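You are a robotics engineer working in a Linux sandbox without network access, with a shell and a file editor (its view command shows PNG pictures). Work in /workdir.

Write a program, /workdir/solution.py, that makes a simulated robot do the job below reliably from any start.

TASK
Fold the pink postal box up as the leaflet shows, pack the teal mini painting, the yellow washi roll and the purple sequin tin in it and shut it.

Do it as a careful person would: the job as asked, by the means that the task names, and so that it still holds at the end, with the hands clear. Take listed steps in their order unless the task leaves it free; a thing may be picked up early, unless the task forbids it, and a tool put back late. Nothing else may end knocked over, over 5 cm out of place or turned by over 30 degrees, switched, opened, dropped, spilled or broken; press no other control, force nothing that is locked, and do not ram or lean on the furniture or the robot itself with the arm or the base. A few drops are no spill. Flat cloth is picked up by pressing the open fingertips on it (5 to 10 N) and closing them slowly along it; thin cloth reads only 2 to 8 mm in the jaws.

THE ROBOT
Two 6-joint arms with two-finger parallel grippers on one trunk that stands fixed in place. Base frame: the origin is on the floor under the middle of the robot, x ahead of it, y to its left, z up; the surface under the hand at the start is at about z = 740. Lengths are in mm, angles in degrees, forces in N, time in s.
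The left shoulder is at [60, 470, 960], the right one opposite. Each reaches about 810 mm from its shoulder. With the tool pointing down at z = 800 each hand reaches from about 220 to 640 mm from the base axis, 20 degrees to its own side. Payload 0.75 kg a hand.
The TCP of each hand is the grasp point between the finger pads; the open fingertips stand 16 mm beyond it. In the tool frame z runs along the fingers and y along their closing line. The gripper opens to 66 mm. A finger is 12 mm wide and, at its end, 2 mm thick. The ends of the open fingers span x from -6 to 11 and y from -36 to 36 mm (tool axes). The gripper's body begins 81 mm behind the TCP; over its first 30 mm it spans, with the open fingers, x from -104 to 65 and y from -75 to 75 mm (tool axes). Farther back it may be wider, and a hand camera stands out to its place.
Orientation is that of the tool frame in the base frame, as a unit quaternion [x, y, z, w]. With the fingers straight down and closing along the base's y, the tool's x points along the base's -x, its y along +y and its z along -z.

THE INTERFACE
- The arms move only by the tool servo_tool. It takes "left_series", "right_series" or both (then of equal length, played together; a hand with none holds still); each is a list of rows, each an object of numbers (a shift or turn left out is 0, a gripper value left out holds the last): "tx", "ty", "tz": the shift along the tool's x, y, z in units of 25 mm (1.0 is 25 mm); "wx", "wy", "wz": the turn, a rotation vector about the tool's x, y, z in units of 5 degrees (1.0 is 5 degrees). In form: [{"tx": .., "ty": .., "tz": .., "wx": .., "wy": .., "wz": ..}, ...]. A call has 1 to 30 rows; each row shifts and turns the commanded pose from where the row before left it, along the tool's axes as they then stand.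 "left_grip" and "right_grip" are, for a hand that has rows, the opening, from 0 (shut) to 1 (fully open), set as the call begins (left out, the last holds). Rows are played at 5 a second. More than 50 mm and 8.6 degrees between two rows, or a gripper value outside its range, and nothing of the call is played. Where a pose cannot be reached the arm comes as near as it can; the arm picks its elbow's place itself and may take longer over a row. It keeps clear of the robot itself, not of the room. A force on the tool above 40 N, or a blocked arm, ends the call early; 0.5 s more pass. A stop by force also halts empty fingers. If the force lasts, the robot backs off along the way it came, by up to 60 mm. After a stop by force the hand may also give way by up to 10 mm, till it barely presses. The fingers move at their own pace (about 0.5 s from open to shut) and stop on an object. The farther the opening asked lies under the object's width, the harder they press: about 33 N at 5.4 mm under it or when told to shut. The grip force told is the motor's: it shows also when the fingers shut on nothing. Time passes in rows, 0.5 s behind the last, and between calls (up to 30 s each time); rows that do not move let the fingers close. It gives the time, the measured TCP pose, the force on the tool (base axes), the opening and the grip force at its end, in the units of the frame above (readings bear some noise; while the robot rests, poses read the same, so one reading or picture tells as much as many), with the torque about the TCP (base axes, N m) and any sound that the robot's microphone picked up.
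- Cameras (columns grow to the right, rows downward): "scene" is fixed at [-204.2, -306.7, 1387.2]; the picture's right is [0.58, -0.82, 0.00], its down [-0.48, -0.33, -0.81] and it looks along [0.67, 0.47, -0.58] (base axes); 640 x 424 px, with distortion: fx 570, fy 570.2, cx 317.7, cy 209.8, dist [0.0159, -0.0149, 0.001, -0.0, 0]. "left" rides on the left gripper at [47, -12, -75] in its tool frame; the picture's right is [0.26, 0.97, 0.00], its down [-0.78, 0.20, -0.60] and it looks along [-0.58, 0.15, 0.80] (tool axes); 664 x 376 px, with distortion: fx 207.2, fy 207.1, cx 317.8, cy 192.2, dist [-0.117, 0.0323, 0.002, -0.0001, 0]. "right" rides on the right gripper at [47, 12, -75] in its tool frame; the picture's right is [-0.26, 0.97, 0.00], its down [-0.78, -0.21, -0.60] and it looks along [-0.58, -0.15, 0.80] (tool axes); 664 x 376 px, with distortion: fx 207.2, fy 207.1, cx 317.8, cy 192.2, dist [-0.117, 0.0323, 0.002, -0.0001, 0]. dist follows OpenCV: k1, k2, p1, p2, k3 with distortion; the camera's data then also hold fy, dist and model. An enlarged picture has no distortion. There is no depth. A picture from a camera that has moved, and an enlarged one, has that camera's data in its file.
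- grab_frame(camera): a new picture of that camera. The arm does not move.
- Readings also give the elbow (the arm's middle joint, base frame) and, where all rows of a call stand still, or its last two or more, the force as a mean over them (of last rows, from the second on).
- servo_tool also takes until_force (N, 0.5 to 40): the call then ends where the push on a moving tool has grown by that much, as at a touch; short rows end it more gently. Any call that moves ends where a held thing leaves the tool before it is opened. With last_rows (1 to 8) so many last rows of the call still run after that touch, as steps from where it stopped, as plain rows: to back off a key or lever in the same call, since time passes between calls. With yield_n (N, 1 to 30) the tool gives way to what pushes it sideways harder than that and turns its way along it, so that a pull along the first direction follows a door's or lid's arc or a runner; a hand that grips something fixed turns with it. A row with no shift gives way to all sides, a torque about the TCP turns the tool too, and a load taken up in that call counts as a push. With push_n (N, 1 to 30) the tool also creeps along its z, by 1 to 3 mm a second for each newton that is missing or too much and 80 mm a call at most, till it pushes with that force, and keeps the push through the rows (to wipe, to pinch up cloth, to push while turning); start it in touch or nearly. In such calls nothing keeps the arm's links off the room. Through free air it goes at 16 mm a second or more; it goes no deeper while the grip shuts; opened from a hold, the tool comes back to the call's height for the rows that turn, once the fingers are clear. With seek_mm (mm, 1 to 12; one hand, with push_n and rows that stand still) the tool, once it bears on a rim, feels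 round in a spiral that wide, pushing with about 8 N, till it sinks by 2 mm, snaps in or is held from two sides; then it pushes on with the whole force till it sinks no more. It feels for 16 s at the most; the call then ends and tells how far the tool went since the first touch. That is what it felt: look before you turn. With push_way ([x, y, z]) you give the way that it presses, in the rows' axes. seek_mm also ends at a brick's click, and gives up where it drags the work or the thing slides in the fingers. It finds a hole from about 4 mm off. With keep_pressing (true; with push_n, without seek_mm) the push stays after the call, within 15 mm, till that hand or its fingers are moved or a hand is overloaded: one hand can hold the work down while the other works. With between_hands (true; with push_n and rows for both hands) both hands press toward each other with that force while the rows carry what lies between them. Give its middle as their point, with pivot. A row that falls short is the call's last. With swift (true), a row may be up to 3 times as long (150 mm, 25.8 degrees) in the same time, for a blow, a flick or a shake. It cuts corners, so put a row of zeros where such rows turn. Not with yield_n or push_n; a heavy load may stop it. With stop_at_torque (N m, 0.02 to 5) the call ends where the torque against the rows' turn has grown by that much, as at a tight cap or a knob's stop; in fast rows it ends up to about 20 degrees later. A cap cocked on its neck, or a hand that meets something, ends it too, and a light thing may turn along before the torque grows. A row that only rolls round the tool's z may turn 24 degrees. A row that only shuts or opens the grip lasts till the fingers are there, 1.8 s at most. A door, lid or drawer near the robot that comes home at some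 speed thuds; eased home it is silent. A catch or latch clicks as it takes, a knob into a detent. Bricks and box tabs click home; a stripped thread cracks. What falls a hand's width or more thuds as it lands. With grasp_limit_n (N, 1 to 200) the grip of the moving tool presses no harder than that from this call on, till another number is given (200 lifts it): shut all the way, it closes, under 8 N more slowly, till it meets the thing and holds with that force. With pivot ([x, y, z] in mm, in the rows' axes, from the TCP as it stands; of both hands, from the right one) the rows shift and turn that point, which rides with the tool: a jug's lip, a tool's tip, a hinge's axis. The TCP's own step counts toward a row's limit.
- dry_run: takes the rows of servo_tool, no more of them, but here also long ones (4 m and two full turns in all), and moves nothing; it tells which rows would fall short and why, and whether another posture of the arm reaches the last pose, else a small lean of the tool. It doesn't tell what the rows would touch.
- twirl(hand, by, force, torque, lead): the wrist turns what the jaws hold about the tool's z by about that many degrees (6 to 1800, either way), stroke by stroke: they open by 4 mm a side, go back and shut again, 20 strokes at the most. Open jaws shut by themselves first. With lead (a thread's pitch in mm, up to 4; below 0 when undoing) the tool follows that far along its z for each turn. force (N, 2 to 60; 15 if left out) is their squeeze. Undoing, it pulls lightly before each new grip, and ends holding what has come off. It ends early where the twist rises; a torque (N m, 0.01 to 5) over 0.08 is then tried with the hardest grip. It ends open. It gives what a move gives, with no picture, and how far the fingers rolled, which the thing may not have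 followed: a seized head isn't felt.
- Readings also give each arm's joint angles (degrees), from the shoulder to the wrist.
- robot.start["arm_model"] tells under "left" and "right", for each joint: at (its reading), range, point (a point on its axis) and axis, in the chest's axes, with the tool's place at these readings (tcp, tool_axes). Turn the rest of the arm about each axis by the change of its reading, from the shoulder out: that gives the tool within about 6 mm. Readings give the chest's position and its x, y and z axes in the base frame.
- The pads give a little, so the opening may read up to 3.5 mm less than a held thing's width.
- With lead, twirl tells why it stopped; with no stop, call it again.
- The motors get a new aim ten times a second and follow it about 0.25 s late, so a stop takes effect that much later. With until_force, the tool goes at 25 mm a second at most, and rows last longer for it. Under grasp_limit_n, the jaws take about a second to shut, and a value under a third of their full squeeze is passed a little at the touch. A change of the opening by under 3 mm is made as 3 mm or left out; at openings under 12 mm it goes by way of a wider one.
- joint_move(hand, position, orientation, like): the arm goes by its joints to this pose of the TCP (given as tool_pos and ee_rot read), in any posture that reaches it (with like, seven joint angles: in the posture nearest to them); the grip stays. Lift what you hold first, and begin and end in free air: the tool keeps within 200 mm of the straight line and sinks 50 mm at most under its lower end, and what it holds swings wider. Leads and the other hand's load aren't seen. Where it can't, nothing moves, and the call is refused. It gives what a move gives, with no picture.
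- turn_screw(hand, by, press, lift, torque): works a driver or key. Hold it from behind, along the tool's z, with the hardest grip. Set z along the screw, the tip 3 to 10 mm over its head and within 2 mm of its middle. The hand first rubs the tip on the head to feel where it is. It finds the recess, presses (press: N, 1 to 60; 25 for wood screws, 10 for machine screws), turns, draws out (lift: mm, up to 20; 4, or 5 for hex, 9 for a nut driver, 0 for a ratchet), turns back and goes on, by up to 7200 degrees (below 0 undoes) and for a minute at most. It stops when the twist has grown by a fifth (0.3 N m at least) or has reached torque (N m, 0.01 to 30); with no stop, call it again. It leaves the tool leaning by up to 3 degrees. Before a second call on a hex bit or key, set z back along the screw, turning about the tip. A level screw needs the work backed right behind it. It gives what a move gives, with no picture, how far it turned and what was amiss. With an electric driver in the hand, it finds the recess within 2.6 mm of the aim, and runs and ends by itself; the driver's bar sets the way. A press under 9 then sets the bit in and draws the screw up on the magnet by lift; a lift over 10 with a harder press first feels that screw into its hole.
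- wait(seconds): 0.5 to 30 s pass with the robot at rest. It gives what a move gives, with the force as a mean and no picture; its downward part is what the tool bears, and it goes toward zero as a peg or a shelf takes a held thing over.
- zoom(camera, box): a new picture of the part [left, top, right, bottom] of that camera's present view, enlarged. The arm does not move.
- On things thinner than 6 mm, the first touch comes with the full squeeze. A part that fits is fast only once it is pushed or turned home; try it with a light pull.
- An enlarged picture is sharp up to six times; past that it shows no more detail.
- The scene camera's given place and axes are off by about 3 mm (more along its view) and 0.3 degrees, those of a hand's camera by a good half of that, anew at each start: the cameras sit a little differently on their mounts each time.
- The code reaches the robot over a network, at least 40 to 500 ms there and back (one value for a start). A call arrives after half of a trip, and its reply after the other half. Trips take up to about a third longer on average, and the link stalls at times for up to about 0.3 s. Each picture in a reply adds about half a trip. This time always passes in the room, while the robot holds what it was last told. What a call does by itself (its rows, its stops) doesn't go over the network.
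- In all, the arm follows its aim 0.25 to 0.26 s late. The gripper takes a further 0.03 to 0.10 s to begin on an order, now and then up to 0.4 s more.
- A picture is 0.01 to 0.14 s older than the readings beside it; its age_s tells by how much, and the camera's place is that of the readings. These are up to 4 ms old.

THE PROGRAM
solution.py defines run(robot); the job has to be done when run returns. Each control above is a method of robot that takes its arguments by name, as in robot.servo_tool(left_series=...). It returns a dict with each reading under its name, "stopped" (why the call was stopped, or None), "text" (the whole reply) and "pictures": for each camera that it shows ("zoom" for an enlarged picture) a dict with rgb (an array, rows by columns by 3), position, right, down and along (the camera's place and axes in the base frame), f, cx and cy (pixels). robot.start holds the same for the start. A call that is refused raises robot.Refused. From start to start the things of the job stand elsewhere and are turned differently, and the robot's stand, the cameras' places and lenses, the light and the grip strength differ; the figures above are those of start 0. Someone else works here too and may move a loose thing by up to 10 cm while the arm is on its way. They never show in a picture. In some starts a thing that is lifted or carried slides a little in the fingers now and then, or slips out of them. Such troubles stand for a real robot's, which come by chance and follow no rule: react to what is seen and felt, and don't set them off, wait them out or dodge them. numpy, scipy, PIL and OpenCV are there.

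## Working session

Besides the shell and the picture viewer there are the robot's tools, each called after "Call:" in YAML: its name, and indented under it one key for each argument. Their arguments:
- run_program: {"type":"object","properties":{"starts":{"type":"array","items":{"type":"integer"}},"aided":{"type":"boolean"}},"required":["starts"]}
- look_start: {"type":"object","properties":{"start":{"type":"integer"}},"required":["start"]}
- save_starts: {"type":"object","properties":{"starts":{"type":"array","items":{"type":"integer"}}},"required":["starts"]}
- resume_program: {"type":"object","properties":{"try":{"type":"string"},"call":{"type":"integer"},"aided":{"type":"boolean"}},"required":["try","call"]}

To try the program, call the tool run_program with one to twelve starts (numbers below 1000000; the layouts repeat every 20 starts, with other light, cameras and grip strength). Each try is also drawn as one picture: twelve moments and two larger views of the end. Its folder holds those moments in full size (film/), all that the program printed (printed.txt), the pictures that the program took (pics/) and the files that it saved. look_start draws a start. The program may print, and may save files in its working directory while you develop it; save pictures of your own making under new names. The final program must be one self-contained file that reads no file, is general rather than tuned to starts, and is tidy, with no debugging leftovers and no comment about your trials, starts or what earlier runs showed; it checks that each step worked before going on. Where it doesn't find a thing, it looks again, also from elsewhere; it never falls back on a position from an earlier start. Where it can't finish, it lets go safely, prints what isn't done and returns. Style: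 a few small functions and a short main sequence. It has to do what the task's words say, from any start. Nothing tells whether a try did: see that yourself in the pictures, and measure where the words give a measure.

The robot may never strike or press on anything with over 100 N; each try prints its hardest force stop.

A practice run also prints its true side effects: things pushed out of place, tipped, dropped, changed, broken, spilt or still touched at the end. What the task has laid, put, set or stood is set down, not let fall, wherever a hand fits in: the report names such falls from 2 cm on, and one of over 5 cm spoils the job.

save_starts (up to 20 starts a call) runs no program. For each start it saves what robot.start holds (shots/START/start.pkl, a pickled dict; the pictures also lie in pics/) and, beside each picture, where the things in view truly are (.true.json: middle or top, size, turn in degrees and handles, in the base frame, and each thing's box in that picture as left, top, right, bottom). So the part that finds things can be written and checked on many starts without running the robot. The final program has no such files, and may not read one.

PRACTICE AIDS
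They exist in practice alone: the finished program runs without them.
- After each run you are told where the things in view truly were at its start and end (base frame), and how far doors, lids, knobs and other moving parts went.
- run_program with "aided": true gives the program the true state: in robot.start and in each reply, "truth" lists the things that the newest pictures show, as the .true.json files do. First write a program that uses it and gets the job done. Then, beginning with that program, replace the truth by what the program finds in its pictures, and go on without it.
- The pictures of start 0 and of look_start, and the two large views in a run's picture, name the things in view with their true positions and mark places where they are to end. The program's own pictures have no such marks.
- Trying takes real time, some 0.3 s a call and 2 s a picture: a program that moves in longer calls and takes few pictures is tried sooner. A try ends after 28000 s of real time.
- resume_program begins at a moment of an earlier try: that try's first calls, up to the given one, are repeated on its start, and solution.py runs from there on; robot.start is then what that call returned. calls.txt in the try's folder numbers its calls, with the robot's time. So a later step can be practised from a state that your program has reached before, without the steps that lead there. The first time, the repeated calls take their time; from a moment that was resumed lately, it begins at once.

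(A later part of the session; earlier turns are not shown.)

```bash
cd /workdir/src; cat h_tray.py i_lid.py
```

```text
# ---------------------------------------------------------------- the tray

def hold_down(rig, pose, press, width=OPEN):
    """Sets the right fingertips down and leaves them pressing."""
    rig.travel("right", raised(pose, 8), 860, width=width)
    rig.follow("right", [raised(pose, 3), pose, pose], press=[0, press / 2, press])


def side_pose(box, side, along, out, up, rock, finger=0):
    """The left hand across a side's crease, rocked outward, with a point of its jaws out from the crease and up."""
    s = SIGN[side]
    return box.pose((s * (71.5 + out), along, up), closing(X, s * rock), (0, s * finger, 0))


def lift_side(rig, side):
    """Clamps a flat side between a fingertip at its edge and one at its crease, and rocks it off the board."""
    arm, box, s = rig.arms["left"], rig.box, SIGN[side]

    def pose(*place):
        return side_pose(box, side, 78, *place)

    def fingertip(outer):
        tip, R = rig.pose("left")
        x, _, z = box.local(tip + s * outer * arm.width / 2 * R[:, 1])
        return s * x - 71.5, z

    rig.travel("left", pose(72, 8, -6, 33), 840, width=OPEN)
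    rig.follow("left", [pose(72, up, -6, 33) for up in (5, 2, 0, -1)], press=[0, 0, 0, 1])
    board = fingertip(1)[1]
    rig.follow("left", [pose(out, board, -6, 33) for out in np.linspace(71, 62, 7)], press=2, way=-Z - 2 * s * X)
    out, card = fingertip(-1)[0] - 0.3, board + CARD
    rig.follow("left", [pose(out, card + up, rock, -33) for rock, up in ((-4.5, 2.2), (-3, 0.5), (-2, 0), (-2, 0))],
               press=[2, 2, 5, 9])
    out = fingertip(-1)[0]
    rig.follow("left", [pose(out, card, -2, -32.5)] * 3, width=0, grasp_limit_n=7, press=9)
    rocks = glide(-2, 10, count=7) + glide(10, 55, count=16)
    rig.follow("left", [pose(out, card + 2 * sin(rock), rock, -arm.width / 2) for rock in rocks],
               press=np.interp(rocks, (20, 38), (9, 3)))
    rig.grip("left", 0, grasp_limit_n=20)
    rig.check_width("left", 55, OPEN, "the %s side" % side)
    rig.follow("left", [pose(out, card + 2, rock, -33) for rock in (55, 55, 50, 45, 40)], width=OPEN, grasp_limit_n=FIRM)
    rig.follow("left", [pose(out - inward, card + up, 38, -33) for inward, up in ((0, 4), (1, 7), (2, 10), (6, 16), (13, 24), (21, 35))])
    rig.box = box.folded({side + " side": 24})


def side_held(box, side, angle):
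    return side_pose(box, side, 20, 45 * cos(angle), CARD / 2 + 45 * sin(angle), angle - 90)


def raise_side(rig, side):
    """Pinches a lifted side, slides the box by it to where both hands reach well, and bends it over."""
    name = side + " side"
    over = side_pose(rig.box, side, 20, 70 * cos(rig.box.angles[name]) + 6, 7, 0, 33)
    rig.travel("left", over, 840, width=OPEN)
    rig.follow("left", [raised(over, -1)] * 4, width=0, grasp_limit_n=14)
    rig.move("left", side_held(rig.box, side, 90), step=5, grasp_limit_n=30, slips=2)
    rig.grip("left", 0, grasp_limit_n=FIRM)
    rig.check_width("left", 0.8, 6, "the " + name)
    x, y = rig.home.spot[:2]
    rig.box = rig.box.moved(np.clip(400, x - 38, x + (42 if x < 385 else 0)), np.clip(y, 240, 270))
    rig.move("left", side_held(rig.box, side, 90), step=12)
    rig.follow("left", [side_held(rig.box, side, angle) for angle in glide(90, 135, 78, count=10)])
    rig.follow("left", [drawn_back(side_held(rig.box, side, 78), back) for back in (0, 0, 15, 35, 55)], width=30)
    rig.box = rig.box.folded({name: 66})


def start_side(rig, side):
    name = side + " side"
    look_over(rig, name)
    if rig.box.angles[name] < 15:
        lift_side(rig, side)
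        look_over(rig, name)
    if rig.box.angles[name] < 15:
        raise Failed("the %s lies flat" % name)
    if rig.box.angles[name] < 55:
        raise_side(rig, side)


def hold_front(rig):
    poses = [rig.box.pose((0, -190, CARD), closing(X, 0, tilt)) for tilt in (29, 34, 38)]
    pose = next((p for p in poses if rig.arms["right"].margin([p]) > 12), poses[-1])
    if np.linalg.norm(rig.pose("right")[0] - pose[0]) > 15:
        hold_down(rig, pose, 11)


def crease_side(rig, side):
    """Pushes a half raised side far over with the shut fingers, so that it springs back to upright."""
    name, s = side + " side", SIGN[side]
    ears = {side + " front ear": -12, side + " back ear": -12}

    def push(angle):
        return rig.box.folded({name: angle}).pose((s * 129.5, -20, 0), closing(X, -s * 10), name=name)

    look_over(rig, name)
    for over in (149, 153, 156):
        first = rig.box.angles[name] - 18
        hold_front(rig)
        rig.travel("left", push(first), 855, width=0)
        rig.follow("left", [push(angle) for angle in glide(first, over - 9, count=16) + glide(over - 9, over, count=4)])
        rig.wait(15)
        rig.follow("left", [push(angle) for angle in glide(over, 68, count=14)])
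        rig.box = rig.box.folded({name: 87, **ears})
        look_over(rig, name, *ears)
        if rig.box.angles[name] > 82:
            return
    raise Failed("the %s does not stay up" % name)


def fold_ear(rig, side, end):
    """Pinches an ear from above and turns it far in, so that it springs back to square."""
    name, s = "%s %s ear" % (side, end), SIGN[side]
    over, seconds = (150, 2) if end == "front" else (160, 15)

    def held(angle, face, wall=90):
        return rig.box.folded({side + " side": wall, name: angle}).pinch(name, (121 * s, 108 * SIGN[end]), -s * X, face)

    look_over(rig, name)
    hold_front(rig)
    first, rest = rig.box.angles[name], 0.6 * over - 6
    angles = glide(first, over, count=20)
    face = max((1, -1), key=lambda face: rig.arms["left"].margin([held(angle, face) for angle in angles]))
    rig.travel("left", (held(first, face, rig.box.angles[side + " side"])[0], held(first, face)[1]), 855, width=36)
    rig.follow("left", [held(first, face)] * 3, width=0, grasp_limit_n=FIRM)
    rig.check_width("left", 0.8, 6, "the " + name)
    rig.follow("left", [held(angle, face) for angle in angles])
    rig.wait(seconds)
    rig.check_width("left", 0.8, 6, "the " + name)
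    rig.follow("left", [held(angle, face) for angle in glide(over, rest, count=9)])
    rig.follow("left", [raised(held(rest, face), up) for up in (0, 0, 15, 35, 55)], width=24)
    rig.box = rig.box.folded({name: rest})


# ----------------------------------------------------------- the front wall

def side_grip(box, wall=88):
    return box.folded({"far side": wall}).pinch("far side", (122, 25), (-cos(32), -sin(32), 0))


def take_far_side(rig):
    wall = rig.box.angles["far side"]
    rig.travel("left", drawn_back(side_grip(rig.box, wall), 45), 855, width=36, grasp_limit_n=FIRM)
    rig.move("left", side_grip(rig.box, wall))
    rig.follow("left", [side_grip(rig.box, wall + 2)] * 3, width=0)
    rig.check_width("left", 0.8, 6, "the far side")


def curl_pose(box, wall, curl, width, lean, reach):
    """The right hand with its leading fingertip on the outer face of the inner wall, this far from its crease."""
    return box.folded({"front": wall, "top": curl, "inner": curl}).pose(
        (10, -143.5 - reach, 0), closing(Y, lean, -22 * (1 - lean / 48)), (0, width / 2, 0), "inner")


def room_for(box, middles):
    """How far the nearest thing is from the box's footprint."""
    gaps = [np.inf]
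    for name, middle in middles.items():
        x, y, _ = box.local(middle)
        gaps += [np.hypot(max(abs(x) - half, 0), max(front - y, 0)) - max(THINGS[name]) * 0.6
                 for half, front in ((76, -80), (130, 140))]
    return min(gaps)


def way_to_roll(rig):
    """A way for the box past the things to a place where the right hand reaches the front wall well."""
    middles, here = spot_things(rig, THINGS), rig.box.spot[:2]
    for x, y in sorted(grid(range(330, 431, 5), range(50, 141, 5)), key=lambda spot: np.hypot(spot[0] - 395, spot[1] - 65)):
        boxes = [rig.box.moved(*spot) for spot in glide(here, (x, here[1] - 20), count=3) + glide((x, here[1] - 20), (x, y), count=12)]
        if (min(room_for(box, middles) for box in boxes[2:]) > 8
                and rig.arms["right"].margin([curl_pose(boxes[-1], 90, 90, 0, 0, -20)]) > 10):
            return [box.spot[:2] for box in boxes]
    raise Failed("there is no room to roll the front wall in")


def raise_front(rig, way):
    """The left hand tips the box up, the right one gets under the front wall and raises it, and both slide the box."""
    box, wall = rig.box, rig.box.angles["far side"]
    rig.travel("right", box.pose((10, -250, 60), closing(Y, 48)), 830, width=0)
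    rig.move("left", raised(side_grip(box, wall), 55))
    rig.move("right", box.pose((10, -240, 27), closing(Y, 48)), box.pose((10, -198, 27), closing(Y, 48)))
    steps = np.linspace(0, 1, 11)
    rig.play({"left": [raised(side_grip(box, wall + s * (88 - wall)), 55 * (1 - s)) for s in steps],
              "right": [raised(curl_pose(box, 45 * s, 9 * s, 0, 48, 55), 30 * (1 - s)) for s in steps]})
    boxes = [box.folded({"front": 45, "top": 10, "inner": 10}).moved(*spot) for spot in way]
    rig.box = box = boxes[-1]
    rig.play({"left": [side_grip(box) for box in boxes], "right": [curl_pose(box, 45, 9, 0, 48, 55) for box in boxes]})
    rig.follow("left", [side_grip(box)] * 2, press=6)
    rig.box = box = box.shifted(rig.pose("left")[0] - side_grip(box)[0])
    rig.follow("right", [curl_pose(box, wall, 10, 7 * (wall - 45), 48, 57) for wall in (48, 51, 54)], width=OPEN)


def curl_front(rig):
    """Pushes the raised front wall upright and its inner half over and down, between the right hand's jaws."""
    def jaws(curl):
        return min(OPEN, 7 + 94 * cos(curl) + 3 * sin(curl))

    def pushing(wall, curl):
        return curl_pose(box, wall, curl, OPEN, 48 - (curl - 10) / 6, 57 - (curl - 10) / 4)

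    def closing_in(curl):
        wall = 87 + (curl - 52) * 3 / 38
        return curl_pose(box, wall, curl, jaws(curl), 180 - wall - curl, 47)

    box = rig.box
    wall, curl = max(box.angles["front"], 54), np.clip((box.angles["top"] + box.angles["inner"]) / 2, 10, 52)
    if np.linalg.norm(rig.pose("right")[0] - pushing(wall, curl)[0]) > 25:
        rig.follow("left", [side_grip(box)] * 2, press=6)
        rig.travel("right", drawn_back(pushing(wall, curl), 60), width=OPEN, grasp_limit_n=FIRM)
        rig.move("right", pushing(wall, curl), step=10)
    rig.follow("right", [pushing(*key) for key in glide((wall, curl), (85, curl)) + glide((87, curl), (87, 52), count=16)], slips=3)
    for first, last in ((52, 60), (60, 68), (68, 76), (76, 83), (83, 90)):
        rig.follow("right", [closing_in(curl) for curl in glide(first, last, count=3)], width=max(jaws(last), 20), slips=4)


def latch_front(rig):
    """Squeezes the doubled wall, so that its tabs ride to their slots, and pushes it down till they click."""
    def low(reach):
        return curl_pose(rig.box, 90, 90, 10, 0, reach)

    rig.heard = ""
    rig.follow("right", [low(reach) for reach in (47, 47, 53, 59, 61)], width=32, slips=3)
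    rig.follow("right", [low(reach) for reach in (58, 56, 54, 53, 52, 52)], width=0, slips=3)
    if rig.arms["right"].width > 10:
        rig.follow("right", [low(reach) for reach in glide(52, 46)], slips=3)
    rig.check_width("right", 5, 13, "the doubled front wall")
    rig.follow("right", [low(reach) for reach in glide(52, 52, 63, count=5)], width=0, grasp_limit_n=10, press=np.arange(10), slips=3)
    top = rig.box.pose((10, rig.box.local(rig.pose("right")[0])[1] + 1, 73), closing(Y, 0, -22))
    rig.follow("right", [low(58)] * 2, width=24, grasp_limit_n=FIRM)
    rig.move("right", drawn_back(low(58), 95))
    if rig.heard.count("click") < 2:
        rig.move("right", raised(top, 25), raised(top, 4), step=7, width=0)
        rig.follow("right", [top] * 10, press=glide(0, 22, count=10))
        rig.move("right", raised(top, 40))


def roll_front(rig):
    rig.travel("right", REST["right"])
    look_over(rig, "front", "top", "inner")
    way = way_to_roll(rig)
    take_far_side(rig)
    if rig.box.angles["front"] < 38:
        raise_front(rig, way)
    curl_front(rig)
    latch_front(rig)
    rig.follow("left", [raised(side_grip(rig.box), 2)])
    release(rig, "left", 24)
    if "click" not in rig.heard:
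        raise Failed("the front wall's tabs did not click")
    rig.box = rig.box.folded({"front": 90, "top": 80, "inner": 99, "near side": 89, "far side": 89,
                              "near front ear": 90, "far front ear": 90})


# ----------------------------------------------------------------- the lid

def front_grip(box):
    return box.pinch("front", (0, -98, 5), (sin(22), cos(22), 0))


def wing_grip(box, side):
    s = SIGN[side]
    return box.pinch(side + " wing", (113 * s, 218), (-s * sin(20), -cos(20), 0), s)


def flap_grip(box):
    return box.pinch("flap", (0, 302), (-sin(12), -cos(12), 0), -1)


def take(rig, hand, pose, height, what, thickness=CARD, width=OPEN):
    """Comes along a panel to a pose and pinches it there."""
    rig.travel(hand, drawn_back(pose, 50), height, width=width)
    rig.move(hand, pose)
    rig.grip(hand, 0, grasp_limit_n=FIRM)
    rig.check_width(hand, thickness / 4, thickness + 4, what)


def release(rig, hand, width=16):
    rig.grip(hand, width)
    rig.move(hand, drawn_back(rig.pose(hand), 55))


def take_front(rig):
    if np.linalg.norm(rig.pose("right")[0] - front_grip(rig.box)[0]) > 20:
        take(rig, "right", front_grip(rig.box), 840, "the front wall", 10, 36)


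def bend(rig, grips, angles, step):
    """Folds the box to these angles with the hands that hold it."""
    states = rig.box.toward(angles, step)
    rig.play({hand: [grip(box) for box in states] for hand, grip in grips.items()})
    rig.box = states[-1]


def fold_back(rig):
    """The right hand tips the tray, so that the left one can take the lid by a wing and bring the back wall up."""
    def wing(box):
        return wing_grip(box, "near")

    look_over(rig, "back")
    take_front(rig)
    if rig.box.angles["back"] < 20:
        bend(rig, {"right": front_grip}, {"floor": 30}, 4)
        look(rig, "floor")
    take(rig, "left", wing(rig.box), 980, "the near wing")
    bend(rig, {"right": front_grip, "left": wing}, {"floor": 0, "back": 88, "lid": 4}, 4)
    rig.wait(5)
    bend(rig, {"left": wing}, {"back": 40, "lid": 0}, 4)
    release(rig, "left")


def fold_wing(rig, side):
    """Rolls a wing far over the lid, so that it springs back to square."""
    def wing(box):
        return wing_grip(box, side)

    name = side + " wing"
    look_over(rig, "back", "lid", name)
    for over, seconds in ((158, 10), (162, 20), (165, 30)):
        take_front(rig)
        take(rig, "left", wing(rig.box), 980, "the " + name)
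        bend(rig, {"left": wing}, {"back": 32, "lid": 0}, 4)
        bend(rig, {"left": wing}, {name: over}, 7)
        rig.wait(seconds)
        bend(rig, {"left": wing}, {name: 92}, 8)
        release(rig, "left")
        look_over(rig, "back", "lid", "flap", name)
        if rig.box.angles[name] > 86:
            return
    raise Failed("the %s does not stay up" % name)


def fold_flap(rig):
    look_over(rig, "back", "lid", "flap")
    take_front(rig)
    take(rig, "left", flap_grip(rig.box), 960, "the flap")
    for back, lid, flap in ((15, 10, 60), (3, 6, 137), (15, 10, 75), (35, 2, 70)):
        bend(rig, {"left": flap_grip}, {"back": back, "lid": lid, "flap": flap}, 4)
    release(rig, "left")
    release(rig, "right", 30)
    rig.travel("right", REST["right"])
    look_over(rig, "back", "lid", "flap")
    if rig.box.angles["flap"] < 55:
        raise Failed("the flap does not stay up")


def bring_back(rig):
    """Slides the box back to the left, where it is packed and shut."""
    look_over(rig, "back")
    take_far_side(rig)
    rig.box = rig.box.moved(np.clip(rig.home.spot[0], 360, 400), min(rig.home.spot[1] + 100, 220))
    rig.move("left", side_grip(rig.box), step=12)
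    rig.check_width("left", 0.8, 6, "the far side")
    release(rig, "left", 30)


def front_stop(box, y=-61, z=73):
    return box.pose((0, y, z), closing(-X, 0, -66), (9, 0, 0))


def push_lid(rig, width, *keys, count=6):
    rig.follow("left", [lid_push(rig.box, width, *key) for key in glide(*keys, count=count)], width=width, slips=3)


def lid_push(box, width, back, lid, along, lean, gap=0):
    """The left hand's rear fingertip on the outer face of the lid, this far from its crease."""
    return box.folded({"back": back, "lid": lid}).pose((0, 137.2 + along, -gap), closing(Y, -lean, -12),
                                                       (0, width / 2, 0), "lid")


def raise_lid(rig):
    """Gets under the lid, pushes the back wall upright, and strokes up the lid, which keeps that wall up."""
    back, lid = rig.box.angles["back"], rig.box.angles["lid"]
    behind = back, lid, 135, 60, 40
    rig.travel("left", lid_push(rig.box, 0, *behind), 960, width=0)
    push_lid(rig, 0, behind, (back, lid, 95, 60, 25), (max(back, 35), max(lid, 10), 70, 60, 10),
             (max(back, 55), max(lid, 10), 10, 60, 0), (91, 0, -6, 60, 0), count=7)
    rig.wait(5)
    push_lid(rig, 0, (91, 0, -6, 60), (91, 30, 10, 60), (91, 40, 35, 50), (91, 42, 60, 45), (91, 44, 85, 45), count=4)


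def shut_lid(rig):
    """The left hand swings the lid over and tucks the flap in, while the right one holds the front wall down."""
    look_over(rig, "back", "lid", "flap")
    hold_down(rig, front_stop(rig.box), 8, 60)
    raise_lid(rig)
    push_lid(rig, OPEN, (91, 44, 85, 45), (91, 44, 88, 45), (90, 48, 93, 8))
    push_lid(rig, 60, (90, 48, 93, 8), (89, 51, 85, 0), count=4)
    push_lid(rig, 52, (89, 51, 85, 0), (88, 54, 66, 0), (89, 71, 70, 0))
    rig.move("right", front_stop(rig.box, -66, 80), front_stop(rig.box, -150, 100))
    push_lid(rig, OPEN, (89, 71, 70, 0), (90, 72, 70, 30), (90, 92, 85, 30), count=8)
    rig.box = rig.box.folded({"back": 89, "lid": 91, "flap": 89})
    rig.travel("right", REST["right"])
    look_over(rig, "lid")
    if rig.box.angles["back"] + rig.box.angles["lid"] < 174:
        raise Failed("the lid is not down")
```

```bash
cd /workdir/src; cat j_pack.py m_main.py dbg.py
```

```text
# ----------------------------------------------------------------- packing

# Where each thing is set down in the box, and the way that the jaws close there.
BERTHS = {"teal mini painting": (-22, 4, Y), "yellow washi roll": (-10, 31, X), "purple sequin tin": (38, 3, Y)}


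def hand_room(rig, pose, others=()):
    """How far the open hand stays from the leaflet behind the board, the robot's deck, the tray and other things."""
    balls = hand_balls(pose, OPEN)
    centres, radii = balls[:, :3], balls[:, 3]
    x, _, z = rig.home.local(centres).T
    beside_tray = np.maximum(np.abs(rig.box.local(centres) - (0, 0, 37)) - (74, 68, 37), 0)
    gaps = [(190 + 0.6 * z - x) * 0.86, np.maximum(centres[:, 0] - 185, centres[:, 2] - 835),
            np.linalg.norm(beside_tray, axis=1)]
    gaps += [np.linalg.norm(centres - middle, axis=1) - max(THINGS[name]) * 0.55 for name, middle in others]
    return np.min(gaps - radii)


def nearer_hand(middle):
    reach = {hand: np.linalg.norm((middle - SHOULDER[hand])[:2]) for hand in SHOULDER}
    return "left" if reach["left"] < max(560, reach["right"]) else "right"


def heading_to(hand, point):
    return np.degrees(np.arctan2(*(point[:2] - SHOULDER[hand][:2])[::-1]))


def measure_thing(rig, hand, name, middle):
    """A thing's middle and yaw, from a view by the hand that will take it."""
    outward = heading_to(hand, middle)
    for tilt, swerve in sorted(grid((0, 12, 24, 36), range(-120, 121, 20)), key=lambda option: np.abs(option).sum()):
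        pose = drawn_back((middle, pointing(outward, tilt, outward + swerve)), 110)
        if rig.arms[hand].margin([pose]) > 12 and hand_room(rig, pose) > 12:
            rig.travel(hand, pose, 920, width=OPEN)
            return fit_thing(rig.view(hand), name, middle)
    raise Failed("the %s is out of reach" % name)


def best_grasp(rig, hand, name, place, others):
    """The most upright grasp of a thing that the hand reaches and has room for."""
    outward, best = heading_to(hand, place), (-np.inf, None)
    spins = range(0, 360, 15) if is_round(name) else (place[3] - 90, place[3] + 90)
    for tilt, spin in grid(range(0, 37, 4), spins):
        R = pointing(outward, tilt, spin)
        pose = place[:3] + 4 * R[:, 2], R
        margin, room = rig.arms[hand].margin([pose, raised(pose, 50)]), hand_room(rig, pose, others)
        if margin > 8 and room > -5:
            best = max(best, (min(margin, 30) / 5 + min(room, 15) - tilt - 100 * abs(R[2, 1]), pose), key=lambda b: b[0])
    if best[1] is None:
        raise Failed("the %s cannot be grasped where it lies" % name)
    return best[1]


def aim_at(rig, hand, name, middle, others):
    """Hovers over a thing till two views in a row agree on where it lies; returns the grasp."""
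    place = measure_thing(rig, hand, name, middle)
    for _ in range(3):
        grasp = best_grasp(rig, hand, name, place, others)
        rig.travel(hand, drawn_back(grasp, 60), 830)
        before, place = place, fit_thing(rig.view(hand), name, V(*place[:2], middle[2]))
        shift, spin = place[:3] - before[:3], 0 if is_round(name) else (place[3] - before[3] + 90) % 180 - 90
        if np.linalg.norm(shift) < 12 and abs(spin) < 10:
            return grasp[0] + shift, Rz(spin) @ grasp[1]
    raise Failed("the %s does not lie still" % name)


def carry(rig, hand, name, grasp, goal, height):
    """Picks a thing up and sets it down with the hand at goal."""
    width = THINGS[name][0]
    rig.move(hand, drawn_back(grasp, 25), grasp, step=10)
    rig.grip(hand, 0, grasp_limit_n=15)
    rig.check_width(hand, width - 10, width + 5, "the " + name)
    rig.travel(hand, (V(*goal[0][:2], height), goal[1]), height)
    held = drawn_back(rig.pose(hand), 4)[0]
    goal = goal[0] + (held - fit_thing(rig.view(hand), name, held)[:3]) * V(1, 1, 0), goal[1]
    rig.move(hand, raised(goal, 12))
    rig.check_width(hand, width - 10, width + 5, "the " + name)
    rig.follow(hand, [raised(goal, 7), raised(goal, 3), goal, goal], press=[0, 0, 1, 3])
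    rig.grip(hand, width + 6, grasp_limit_n=FIRM)
    rig.move(hand, raised(goal, 24), step=8)


def handover_pose(rig, hand, grasp, others):
    """Where a hand can set a thing down, tilted as it took it, for the left hand to take it upright."""
    def merit(pose):
        return min(rig.arms[hand].margin([pose, raised(pose, 50)]), hand_room(rig, pose, others),
                   rig.arms["left"].margin([raised((pose[0], closing(X)), 50)]),
                   *(np.linalg.norm(pose[0] - middle) - 70 for _, middle in others))

    xs = range(max(280, int(rig.home.spot[0]) - 135), 420, 20)
    pose = max(((V(x, y, BOARD_Z + 4), Rz(spin) @ grasp[1]) for x, y, spin in grid(xs, range(-20, 81, 20), range(-30, 91, 30))),
               key=merit)
    if merit(pose) < 0:
        raise Failed("there is no room to pass a thing on")
    return pose


def berth_pose(rig, name):
    x, y, way = BERTHS[name]
    return rig.box.pose((x, y, CARD + 4), closing(way))


def is_packed(rig, name):
    """Looks into the tray from above."""
    rig.travel("left", rig.box.pose((-65, 0, 150), closing(Y)), 900, width=OPEN)
    middle = spot_thing(rig, [rig.view("left")], name)
    return middle is not None and np.all(np.abs(rig.box.local(middle)[:2]) < (65, 58))


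def push_aside(rig, name):
    """Pushes a thing that has just been set down toward the front wall, to make room."""
    x, y, way = BERTHS[name]
    edge = THINGS[name][0] / 2 + 6
    rig.grip("left", 0)
    rig.move("left", *(rig.box.pose((x, *point), closing(way)) for point in
                       ((y + edge + 5, 30), (y + edge + 5, 9), (edge - 21, 9), (edge - 15, 30))), step=6)


def pack(rig, name):
    """Puts a thing into the box; one that the left hand cannot take upright is first brought nearer."""
    look_over(rig, "back")
    for _ in range(3):
        middles = spot_things(rig, [other for other in THINGS if other not in rig.packed])
        middle, others = middles.pop(name), list(middles.items())
        if np.all(np.abs(rig.box.local(middle)[:2]) < (65, 58)):
            break
        hand = nearer_hand(middle)
        grasp = aim_at(rig, hand, name, middle, others)
        if hand == "left" and grasp[1][2, 2] < -0.995:
            carry(rig, hand, name, grasp, berth_pose(rig, name), BOARD_Z + 92)
            if name == "teal mini painting":
                push_aside(rig, name)
            break
        carry(rig, hand, name, grasp, handover_pose(rig, hand, grasp, others), BOARD_Z + 36)
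        rig.travel(hand, REST[hand], 830)
    if not is_packed(rig, name):
        raise Failed("the %s is not in the box" % name)
    rig.packed.add(name)


# ------------------------------------------------------------ main sequence

def let_go(rig):
    """Opens both hands a little, draws them back and takes them to their resting poses."""
    for hand, arm in rig.arms.items():
        for _ in range(3):
            with contextlib.suppress(Failed, rig.robot.Refused):
                if rig.pose(hand)[0][2] < 1000:
                    release(rig, hand, max(arm.width + 6, 24))
                rig.travel(hand, REST[hand], 960, grasp_limit_n=FIRM)
                break


def attempt(rig, step, *details):
    """Runs a step, from a fresh look again where it fails; tells whether it worked."""
    for _ in range(4):
        try:
            step(rig, *details)
            return True
        except (Failed, rig.robot.Refused) as trouble:
            print("%s: %s" % (" ".join((step.__name__, *details)), trouble))
            let_go(rig)
    return False


def start_sides(rig):
    for side in ("far", "near") if rig.home.spot[0] < 385 else ("near", "far"):
        start_side(rig, side)


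STEPS = [(get_bearings,), (start_sides,), (crease_side, "near"), (crease_side, "far"),
         (fold_ear, "near", "front"), (fold_ear, "far", "front"), (fold_ear, "far", "back"), (fold_ear, "near", "back"),
         (roll_front,), (fold_back,), (fold_wing, "near"), (fold_wing, "far"), (fold_flap,), (bring_back,),
         *((pack, name) for name in THINGS), (shut_lid,)]


def run(robot):
    rig = Rig(robot)
    for number, step in enumerate(STEPS):
        if not attempt(rig, *step):
            print("Not done:", ", ".join(" ".join((work.__name__, *details)) for work, *details in STEPS[number:]))
            return
    let_go(rig)
    print("The box is folded, packed and shut.")


# ======================================================== development hooks
import pickle, json, os, time, signal, sys, traceback
np.set_printoptions(precision=1, suppress=True, linewidth=200)
T0 = time.time(); FROM = None; UNTIL = 99; TRIES = 2; VERBOSE = False
def watchdog():
    def stop(*a): raise SystemExit("watchdog: 60 s of computing without a call")
    try: signal.signal(signal.SIGVTALRM, stop); signal.setitimer(signal.ITIMER_VIRTUAL, 60)
    except ValueError: pass
TRUE_NAME = {"near side": "left side", "far side": "right side", "near front ear": "left front ear", "far front ear": "right front ear", "near back ear": "left back ear",
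             "far back ear": "right back ear", "front": "front wall", "top": "wall top", "inner": "inner wall", "back": "back wall", "lid": "lid", "flap": "lid flap",
             "near wing": "left lid wing", "far wing": "right lid wing"}
SHORT = dict(zip(TRUE_NAME, "Sn Sf efn eff ebn ebf F T I B L fl wn wf".split()))
LOG = []
def log(*a, show=False):
    line = " ".join(map(str, a)); LOG.append(line)
    if show or VERBOSE: print(line)
class Spy:
    def __init__(s, robot, n=0, T=None):
        s.r = robot; s.n = n; s.T = T or {}; s.start = robot.start; s.Refused = robot.Refused; s.see(robot.start); s.last = {}
    def see(s, r):
        t = r.get("truth") or []; s.fresh = set()
        for t in (t if isinstance(t, list) else t.get("things", [])):
            k = t["name"].replace("pink postal box", "").strip() or "box"; s.T[k] = t; s.fresh.add(k)
        if "lid" in s.fresh and "back wall" not in s.fresh and "back wall" in s.T and s.T["box"]["tilt"] < 3:
            d = np.array(s.T["lid"]["pivot"]) - s.T["box"]["centre"]; s.T["back wall"]["now"] = np.degrees(np.arctan2(d[2], np.hypot(*d[:2]) - 66.5)); s.fresh.add("back wall")
    def changes(s):
        if "box" not in s.T: return ""
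        b = s.T["box"]; now = {"box": V(*b["centre"], b["yaw"], b["tilt"])}
        now.update({SHORT[k]: V(s.T[t]["now"]) for k, t in TRUE_NAME.items() if t in s.fresh})
        now.update({n.split()[-1]: V(*s.T[n]["centre"], s.T[n]["yaw"], s.T[n]["tilt"]) for n in THINGS if n in s.fresh})
        out = {k: v for k, v in now.items() if k not in s.last or np.abs(v - s.last[k]).max() > 1.9}; s.last.update(out)
        return " ".join("%s=%s" % (k, ",".join("%.0f" % a for a in v)) for k, v in out.items())
    def __getattr__(s, name):
        def call(**kw):
            s.n += 1
            if time.time() - T0 > 3300 or s.n > 2500: raise SystemExit("watchdog: too long")
            watchdog()
            r = getattr(s.r, name)(**kw); s.see(r)
            if name in ("grab_frame", "zoom"): return r
            f = [f for f in traceback.extract_stack()[:-1] if f.name not in ("play", "follow", "move", "grip", "wait", "swing", "bend", "release", "take", "travel", "hold_down")][-1]
            hands = [h for h in SHOULDER if h + "_series" in kw]; extra = ""
            for h in hands:
                extra += " %s w%.1f f%s" % (h[0].upper(), r[h + "_width"], ",".join("%.0f" % a for a in r[h + "_contact_force"]))
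                if h in AIM:
                    a = copy.copy(s.rig.arms[h]); a.read(r); e = a.true_pose()[0] - AIM[h][0]
                    if 3 < np.abs(e).max() and len(kw[h + "_series"]) < 30: extra += " e" + ",".join("%.0f" % a for a in e)
            heard = [l for l in r["text"].split("\n") if l.startswith("heard")]
            log("[%d] %s:%d%s | %s" % (s.n, f.name, f.lineno, extra, s.changes()), *heard, *([r["stopped"][:70]] if r["stopped"] else []))
            return r
        return call
AIM = {}
_play = Rig.play
def play(self, paths, *a, **k):
    AIM.update({h: p[-1] for h, p in paths.items()}); return _play(self, paths, *a, **k)
Rig.play = play
def true_box(rig):
    sp = rig.robot; T = sp.T
    angles = {k: T[t]["now"] for k, t in TRUE_NAME.items() if t in T}
    if T["box"]["tilt"] > 8: angles["floor"] = T["box"]["tilt"]
    def res(x):
        b = Box(x, angles); r = list(b.at((0, 0, 1.5), "floor")[:2] - T["box"]["centre"][:2]) + [x[2] - T["box"]["yaw"]]
        for k, t in TRUE_NAME.items():
            if t in sp.fresh and k in ("front", "top", "inner", "lid", "flap", "near side", "far side"):
                r += list(b.at((*PANELS[k][1], 1.5), k)[:2] - T[t]["pivot"][:2])
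        return r
    x = least_squares(res, V(*T["box"]["centre"][:2], T["box"]["yaw"])).x
    if "true0" not in rig.__dict__: rig.true0 = x
    return Box((*to_own(rig, V(*x[:2], 0))[:2], x[2] + rig.home.spot[2] - rig.true0[2]), angles)
def to_own(rig, p): return rig.home.at(Box(rig.true0).local(V(*p)))
LOOKS = []
def thin(v):
    v = copy.copy(v); v.hidden = np.packbits(v.maps["card"] == 0); v.maps = None; v.rgb = cv2.imencode(".png", v.rgb)[1]; return v.__dict__
_fit_box = fit_box
def fit_box(views, box, loose):
    rig = RIG[0]; true = true_box(rig) if "box" in rig.robot.T else None
    LOOKS.append(dict(n=rig.robot.n, views=[thin(v) for v in views], box=(box.spot, box.angles), loose=loose, true=true and (true.spot, true.angles), fresh=rig.robot.fresh))
    got = _fit_box(views, box, loose)
    if true: log("[%d]   LOOK" % rig.robot.n, got.spot, "err", got.spot - true.spot, " ".join("%s=%.0f(%+.0f)" % (SHORT.get(k, k), a, a - true.angles[k]) for k, a in got.angles.items() if k in loose or abs(a - true.angles[k]) > 5))
    else: log("[%d]   LOOK" % rig.robot.n, got.spot, " ".join("%s=%.0f" % (SHORT.get(k, k), got.angles[k]) for k in loose))
    return got
_fit_thing = fit_thing
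def fit_thing(view, name, middle):
    views = [view]
    rig = RIG[0]; t = rig.robot.T.get(name); true = t and V(*to_own(rig, t["centre"]), t["yaw"])
    LOOKS.append(dict(n=rig.robot.n, views=[thin(v) for v in views], name=name, middle=middle, true=true))
    got = _fit_thing(view, name, middle)
    log("[%d]   THING" % rig.robot.n, name, got, *([] if not t else ["err", got[:3] - true[:3], round((got[3] - true[3] + 90) % 180 - 90)])); return got
_cal = Arm.calibrate
def cal(self, s):
    r = _cal(self, s)
    if len(s) > 2: log("   CAL", self.name, len(s), "%.2f" % r, self.error[:6], self.error[18:21])
    return r
Arm.calibrate = cal
STATES = {}; RIG = [None]
def state_of(rig):
    pack_ = lambda v: ("box", v.spot, v.angles) if isinstance(v, Box) else v
    return pickle.dumps({"arms": {h: dict(a.__dict__) for h, a in rig.arms.items()}, "n": rig.robot.n, "T": rig.robot.T, "scene": dict(rig.scene.__dict__, maps=None, rgb=rig.scene.rgb[..., :0]),
          "rig": {k: pack_(v) for k, v in rig.__dict__.items() if k not in ("arms", "robot", "reply", "scene")}})
def load(robot, run, step):
    st = pickle.loads(pickle.load(open("/workdir/runs/%s/states.pkl" % run, "rb"))[step])
    rig = Rig.__new__(Rig); rig.robot = Spy(robot, st["n"], st["T"]); rig.arms = {h: Arm(h) for h in SHOULDER}; rig.reply = robot.start; rig.heard = ''
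    for h, a in rig.arms.items(): a.__dict__.update(st["arms"][h])
    rig.__dict__.update({k: Box(*v[1:]) if isinstance(v, tuple) and v and isinstance(v[0], str) and v[0] == "box" else v for k, v in st["rig"].items()})
    rig.scene = View.__new__(View); rig.scene.__dict__.update(st["scene"])
    return rig
SNAPS = []
def snap(rig, label="", hand=None, r=150):
    v = rig.picture(hand) if hand else rig.close_up(rig.box.at(grid((-r, r), (-r, r), (0, 120))))
    im = np.ascontiguousarray(v.rgb[..., ::-1]); cv2.putText(im, "%d %s" % (rig.robot.n, label), (5, 22), 0, .7, (0, 255, 255), 2)
    SNAPS.append(cv2.resize(im, (480, 317), interpolation=cv2.INTER_AREA)); n = 3 if len(SNAPS) <= 9 else 4
    ims = SNAPS + [SNAPS[0] * 0] * (-len(SNAPS) % n)
    cv2.imwrite("sheet.png", np.vstack([np.hstack(ims[i:i + n]) for i in range(0, len(ims), n)]))
def run(robot):
    rig = RIG[0] = load(robot, *FROM) if FROM else Rig(Spy(robot)); rig.robot.rig = rig; marks = []
    try:
        for k, (step, *details) in enumerate(STEPS):
            if FROM and k < FROM[1]: continue
            STATES[k] = state_of(rig); marks.append("%d:%d" % (k, rig.robot.n))
            if k >= UNTIL: break
            log("STEP", k, step.__name__, *details, "call", rig.robot.n, "clock", rig.reply["clock"])
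            for i in range(TRIES):
                try: step(rig, *details); break
                except (Failed, robot.Refused) as e:
                    f = [f for f in traceback.extract_tb(e.__traceback__) if f.name not in ("play", "follow", "move", "grip", "check_stop", "check_width", "run")]
                    log("FAILED [%d] step" % rig.robot.n, k, *details, "/".join("%s:%d" % (x.name, x.lineno) for x in f), str(e)[:110], show=True); snap(rig, step.__name__); snap(rig, "", "left"); snap(rig, "", "right")
                    if i + 1 < TRIES: let_go(rig)
            else: break
            if k == 0 and "box" in rig.robot.T: true_box(rig)
        else: let_go(rig); snap(rig, "end", r=110); log("DONE", show=True)
    except Exception: print("".join(l[:200] for l in traceback.format_exc().splitlines(True)[-9:] if "^^^" not in l))
    finally:
        pickle.dump(STATES, open("states.pkl", "wb")); pickle.dump(LOOKS, open("looks.pkl", "wb")); open("log.txt", "w").write("\n".join(LOG) + "\n")
        print("steps", *marks, "END call", rig.robot.n, "real %.0f s" % (time.time() - T0))
```

```bash
cd /workdir/runs; for s in 17 19 1; do echo "=== $s"; awk '/^STEP 17/{p=1} p' 078_start$s/log.txt | cut -c1-220 | head -40; done
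```

```text
=== 17
STEP 17 shut_lid call 391 clock 1009.9
[392] look_over:689 L w65.9 f-9,-4,-4 | 
[395]   LOOK [362.5 222.3  -1. ] err [-0.   1.8 -0.4] B=15(-2) L=1(+2) fl=68(-2) efn=84(-6) ebn=90(+7) eff=83(-7)
[396] shut_lid:1211 R w59.9 f-8,-10,4 | 
[397] shut_lid:1211 R w59.9 f-8,-14,6 | 
[398] shut_lid:1211 R w59.9 f-0,0,16 | T=85 I=95
[399] raise_lid:1201 L w0.0 f-7,-3,7 | T=90 I=90
[400] push_lid:1188 L w0.0 f-1,1,2 e12,21,17 | box=366,211,749,-1,0 ebn=100 ebf=100 T=93 I=86 B=90 L=-43 fl=82 painting=341,186,759,-97,0 roll=357,230,759,59,0 tin=400,215,759,-15,0 stopped in row 28 (left hand): the for
FAILED [400] step 17 shut_lid:1212/raise_lid:1202/push_lid:1188 stopped in row 28 (left hand): the force on the tool passed its limit at 55 N (the readings are from after the
[404] let_go:1373 L w24.1 f-2,1,0 e11,21,16 | ebn=95 ebf=96 B=80 L=-18 fl=73
[405] let_go:1373 L w24.1 f8,1,-10 | B=67 L=-15
[406] let_go:1374 L w24.1 f1,-1,-8 e-4,0,-0 | B=63 L=-12
[407] let_go:1374 | 
[408] let_go:1374 L w24.1 f2,2,-5 | B=32 L=-19
[409] let_go:1373 R w65.9 f2,0,-1 e2,-1,-3 | 
[410] let_go:1373 R w65.9 f9,15,-9 e-0,1,-4 | box=365,207,749,-1,0 tin=401,210,759,-15,0
[411] let_go:1374 R w65.9 f-0,0,-7 e0,-1,-4 | 
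[412] let_go:1374 | 
[413] let_go:1374 R w65.9 f1,1,-7 | 
[414] let_go:1374 R w65.9 f3,1,-4 | 
[415] look_over:689 L w24.1 f-10,-4,-2 | 
[418]   LOOK [363.2 206.4  -2. ] err [-1.2  1.1 -0.7] T=77(-16) I=98(+12) B=24(-7) L=-10(+10) fl=69(-3) efn=84(-6) eff=83(-7) ebf=89(-7)
[419] shut_lid:1211 R w59.9 f-8,-10,3 | painting=340,182,759,-98,0 roll=356,226,759,59,0
[420] shut_lid:1211 R w59.9 f-7,-13,5 | 
[421] shut_lid:1211 R w59.9 f6,10,13 | 
[422] raise_lid:1201 L w0.0 f-6,-4,6 | 
[423] push_lid:1188 L w0.0 f3,-1,-6 e12,22,11 | box=372,163,749,0,0 B=63 fl=76 painting=345,138,759,-100,0 roll=363,184,759,62,0 tin=407,166,759,-16,0 stopped in row 28 (left hand): the force on the tool passed its limit
FAILED [423] step 17 shut_lid:1212/raise_lid:1202/push_lid:1188 stopped in row 28 (left hand): the force on the tool passed its limit at 47 N (the readings are from after the
=== 19
STEP 17 shut_lid call 417 clock 918.3
[418] look_over:689 L w65.7 f-10,-3,-3 | 
[421]   LOOK [369.4 223.4  -0.7] err [-0.   0.7 -0.3] B=16(-0) L=-1(-0) fl=72(+1) ebn=90(+7) eff=84(-6)
[422] shut_lid:1211 R w60.1 f-7,-11,3 | 
[423] shut_lid:1211 R w60.1 f-8,-13,7 | 
[424] shut_lid:1211 R w60.1 f6,6,13 | I=98
[425] raise_lid:1201 L w0.0 f-10,-6,19 e2,2,3 | 
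[426] push_lid:1188 L w0.0 f2,0,-1 e9,63,11 | box=373,214,749,-1,0 T=89 I=90 B=49 L=3 fl=73 painting=351,196,759,-90,0 roll=362,246,759,77,0 tin=406,216,759,-96,0 stopped in row 23 (left hand): the force on the tool pass
FAILED [426] step 17 shut_lid:1212/raise_lid:1202/push_lid:1188 stopped in row 23 (left hand): the force on the tool passed its limit at 51 N (the readings are from after the
[430] let_go:1373 L w23.9 f0,-1,-1 e8,64,11 | box=372,214,752,-1,2 painting=351,195,761,-90,2 roll=362,246,763,77,2 tin=406,215,762,-96,2
[431] let_go:1373 L w23.9 f-1,-1,-9 | box=372,214,749,-1,0 ebn=87 B=46 painting=351,196,759,-90,0 roll=362,246,759,77,0 tin=406,216,759,-96,0
[432] let_go:1374 L w23.9 f1,-2,-8 | fl=71
[433] let_go:1374 | 
[434] let_go:1374 L w23.9 f3,2,-6 | B=17 L=-0
[435] let_go:1373 R w66.0 f-2,-0,0 | 
[436] let_go:1373 R w66.0 f8,13,-8 e-1,-2,-5 | box=372,209,749,-1,0 painting=350,191,759,-90,0 roll=361,241,759,76,0 tin=406,211,759,-96,0
[437] let_go:1374 R w66.0 f0,-0,-6 | 
[438] let_go:1374 | 
[439] let_go:1374 R w66.0 f1,1,-8 | 
[440] let_go:1374 R w66.0 f1,1,-9 | 
[441] look_over:689 L w23.9 f-10,-4,-2 | 
[444]   LOOK [369.3 209.7  -1.6] err [-1.1 -0.4 -0.3] T=76(-13) I=98(+8) B=16(+0) L=-1(-0) fl=71(+1) eff=84(-6)
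[445] shut_lid:1211 R w60.1 f-7,-9,3 | 
[446] shut_lid:1211 R w60.1 f-7,-12,6 | 
[447] shut_lid:1211 R w60.1 f6,6,13 | 
[448] raise_lid:1201 L w0.0 f-11,-9,22 e1,1,6 | 
[449] push_lid:1188 L w0.0 f0,-0,-2 e8,66,8 | box=373,205,749,-2,0 T=92 I=88 B=49 L=3 fl=73 painting=351,186,759,-91,0 roll=362,236,759,76,0 tin=407,206,759,-97,0 stopped in row 22 (left hand): the force on the tool pass
FAILED [449] step 17 shut_lid:1212/raise_lid:1202/push_lid:1188 stopped in row 22 (left hand): the force on the tool passed its limit at 40 N (the readings are from after the
=== 1
STEP 17 shut_lid call 407 clock 949.5
[408] look_over:689 L w66.0 f-12,-4,-4 | 
[411]   LOOK [402.4 222.1  -0.3] err [ 1.   0.3 -0.1] B=15(-1) L=1(+1) fl=71(+0) eff=84(-6)
[412] shut_lid:1211 R w59.8 f-9,-11,3 | 
[413] shut_lid:1211 R w59.8 f-11,-17,6 | 
[414] shut_lid:1211 R w59.8 f4,3,15 | 
[415] raise_lid:1201 L w0.0 f-5,-3,6 | 
[416] push_lid:1188 L w0.0 f0,4,5 e-1,4,-0 | ebn=90 T=89 I=90 B=88
[417] raise_lid:1204 | 
[418] push_lid:1188 L w0.0 f-0,3,-7 e1,4,-0 | box=402,216,755,0,5 T=94 I=86 B=90 L=40 painting=382,200,763,92,5 roll=393,247,767,-8,5 tin=436,220,765,-106,5
[419] push_lid:1188 L w66.0 f-8,9,0 | L=44 roll=393,246,765,-8,4 tin=436,219,763,-106,4
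[420] push_lid:1188 L w60.2 f-8,8,1 e1,-1,3 | box=402,215,753,0,3 fl=94 painting=382,199,762,92,3
[421] push_lid:1188 L w51.9 f-10,8,7 e-1,-1,5 | box=402,214,751,0,1 B=88 L=69 fl=115 painting=382,198,760,92,1 roll=392,245,761,-8,1 tin=435,217,760,-106,1
[422] shut_lid:1216 R w59.8 f13,13,-8 e-0,-1,-4 | box=402,211,749,0,0 fl=113 painting=382,196,759,92,0 roll=392,243,759,-8,0 tin=436,215,759,-107,0
[423] push_lid:1188 L w66.0 f-8,6,5 | L=91 fl=89
[424] shut_lid:1219 R w59.8 f1,1,-8 | 
[425] shut_lid:1219 R w59.8 f1,1,-8 e1,-0,3 | 
[426] look_over:689 L w66.0 f-11,-4,-4 | 
[429]   LOOK [400.2 212.9  -0.5] err [-1.3 -1.5  0. ] T=76(-18) I=98(+13) L=90(-2) eff=84(-6)
[430] let_go:1373 L w66.0 f-11,-3,-4 | 
[431] let_go:1373 L w66.0 f1,-0,-6 | 
[432] let_go:1374 L w66.0 f8,1,5 | 
[433] let_go:1374 R w59.8 f9,2,7 | 
DONE
```

View /workdir/runs/078_start17/sheet.png

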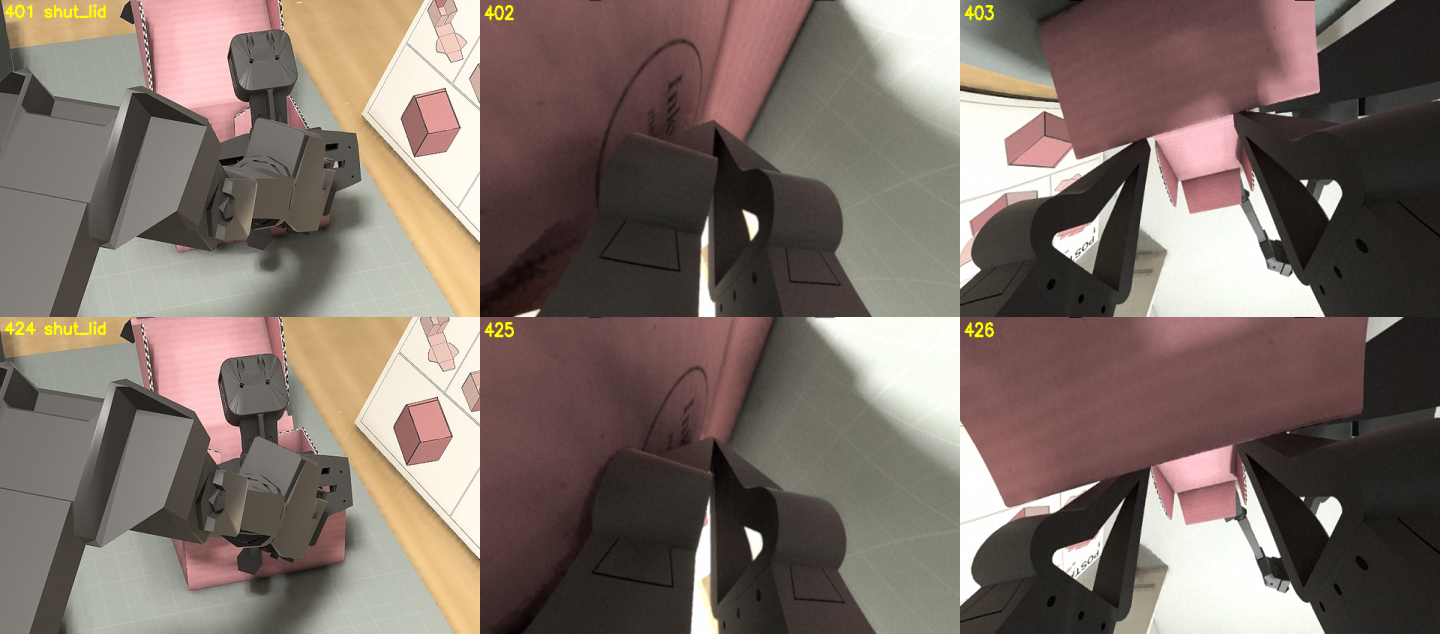

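```bash
cd /workdir/runs; for s in 17 19 1; do echo "=== $s"; grep -E "^STEP|\| .*eb[nf]=" 078_start$s/log.txt | sed -E 's/(painting|roll|tin)=[^ ]*//g' | cut -c1-170 | awk '/^STEP 6/{p=1} p' | head -44; done
```

```text
=== 17
STEP 6 fold_ear far back call 139 clock 369.3
[146] fold_ear:954 L w1.9 f-13,6,1 | ebf=160
[148] fold_ear:957 L w1.9 f11,-5,1 | ebf=90
STEP 7 fold_ear near back call 149 clock 406.8
[157] fold_ear:954 L w1.9 f-6,5,2 | Sn=90 ebn=117
[158] fold_ear:954 L w1.9 f10,-6,-3 | ebn=158
[160] fold_ear:957 L w1.9 f9,-6,-1 | ebn=90
STEP 8 roll_front call 161 clock 456.5
STEP 9 fold_back call 194 clock 534.4
STEP 10 fold_wing near call 219 clock 591.8
STEP 11 fold_wing far call 237 clock 643.4
STEP 12 fold_flap call 256 clock 698.7
STEP 13 bring_back call 276 clock 747.2
STEP 14 pack teal mini painting call 286 clock 770.7
[320] push_aside:1339 L w0.0 f7,-7,-7 | ebn=85 
STEP 15 pack yellow washi roll call 322 clock 846.5
STEP 16 pack purple sequin tin call 358 clock 938.8
STEP 17 shut_lid call 391 clock 1009.9
[400] push_lid:1188 L w0.0 f-1,1,2 e12,21,17 | box=366,211,749,-1,0 ebn=100 ebf=100 T=93 I=86 B=90 L=-43 fl=82    stopped in row 28 (left hand): the force on the tool pas
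[404] let_go:1373 L w24.1 f-2,1,0 e11,21,16 | ebn=95 ebf=96 B=80 L=-18 fl=73
=== 19
STEP 6 fold_ear far back call 160 clock 352.7
[167] fold_ear:954 L w1.9 f-13,7,1 | box=394,270,752,1,1 ebf=158 F=-0
[169] fold_ear:957 L w1.9 f12,-5,-6 | ebf=90
STEP 7 fold_ear near back call 170 clock 387.3
[178] fold_ear:954 L w1.9 f-10,4,1 | ebn=117
[179] fold_ear:954 L w1.9 f11,-6,-5 | ebn=158
[181] fold_ear:957 L w1.9 f10,-5,-7 | ebn=90
STEP 8 roll_front call 182 clock 434.9
STEP 9 fold_back call 216 clock 505.2
STEP 10 fold_wing near call 240 clock 553.0
STEP 11 fold_wing far call 258 clock 599.0
STEP 12 fold_flap call 277 clock 648.5
STEP 13 bring_back call 297 clock 691.9
STEP 14 pack teal mini painting call 307 clock 711.5
[362] push_aside:1339 L w0.0 f7,-6,-8 | ebn=83 
STEP 15 pack yellow washi roll call 364 clock 821.3
[395] carry:1304 L w48.0 f-0,0,-10 | ebf=88
STEP 16 pack purple sequin tin call 397 clock 883.1
STEP 17 shut_lid call 417 clock 918.3
[431] let_go:1373 L w23.9 f-1,-1,-9 | box=372,214,749,-1,0 ebn=87 B=46   
=== 1
STEP 6 fold_ear far back call 139 clock 342.4
[146] fold_ear:954 L w1.9 f-14,9,4 | ebf=159
[148] fold_ear:957 L w1.9 f12,-7,0 | ebf=90
STEP 7 fold_ear near back call 149 clock 378.0
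[157] fold_ear:954 L w1.9 f-10,8,2 | Sn=91 ebn=117 F=0
[158] fold_ear:954 L w1.9 f9,-4,-6 | ebn=156
[160] fold_ear:957 L w1.9 f10,-8,-6 | ebn=90
STEP 8 roll_front call 161 clock 425.4
STEP 9 fold_back call 195 clock 500.4
STEP 10 fold_wing near call 220 clock 553.2
STEP 11 fold_wing far call 238 clock 601.2
STEP 12 fold_flap call 257 clock 652.5
STEP 13 bring_back call 277 clock 697.7
STEP 14 pack teal mini painting call 287 clock 718.2
[321] push_aside:1339 L w0.0 f8,-8,-6 | ebn=87 
STEP 15 pack yellow washi roll call 323 clock 787.3
STEP 16 pack purple sequin tin call 374 clock 886.6
STEP 17 shut_lid call 407 clock 949.5
[416] push_lid:1188 L w0.0 f0,4,5 e-1,4,-0 | ebn=90 T=89 I=90 B=88
```

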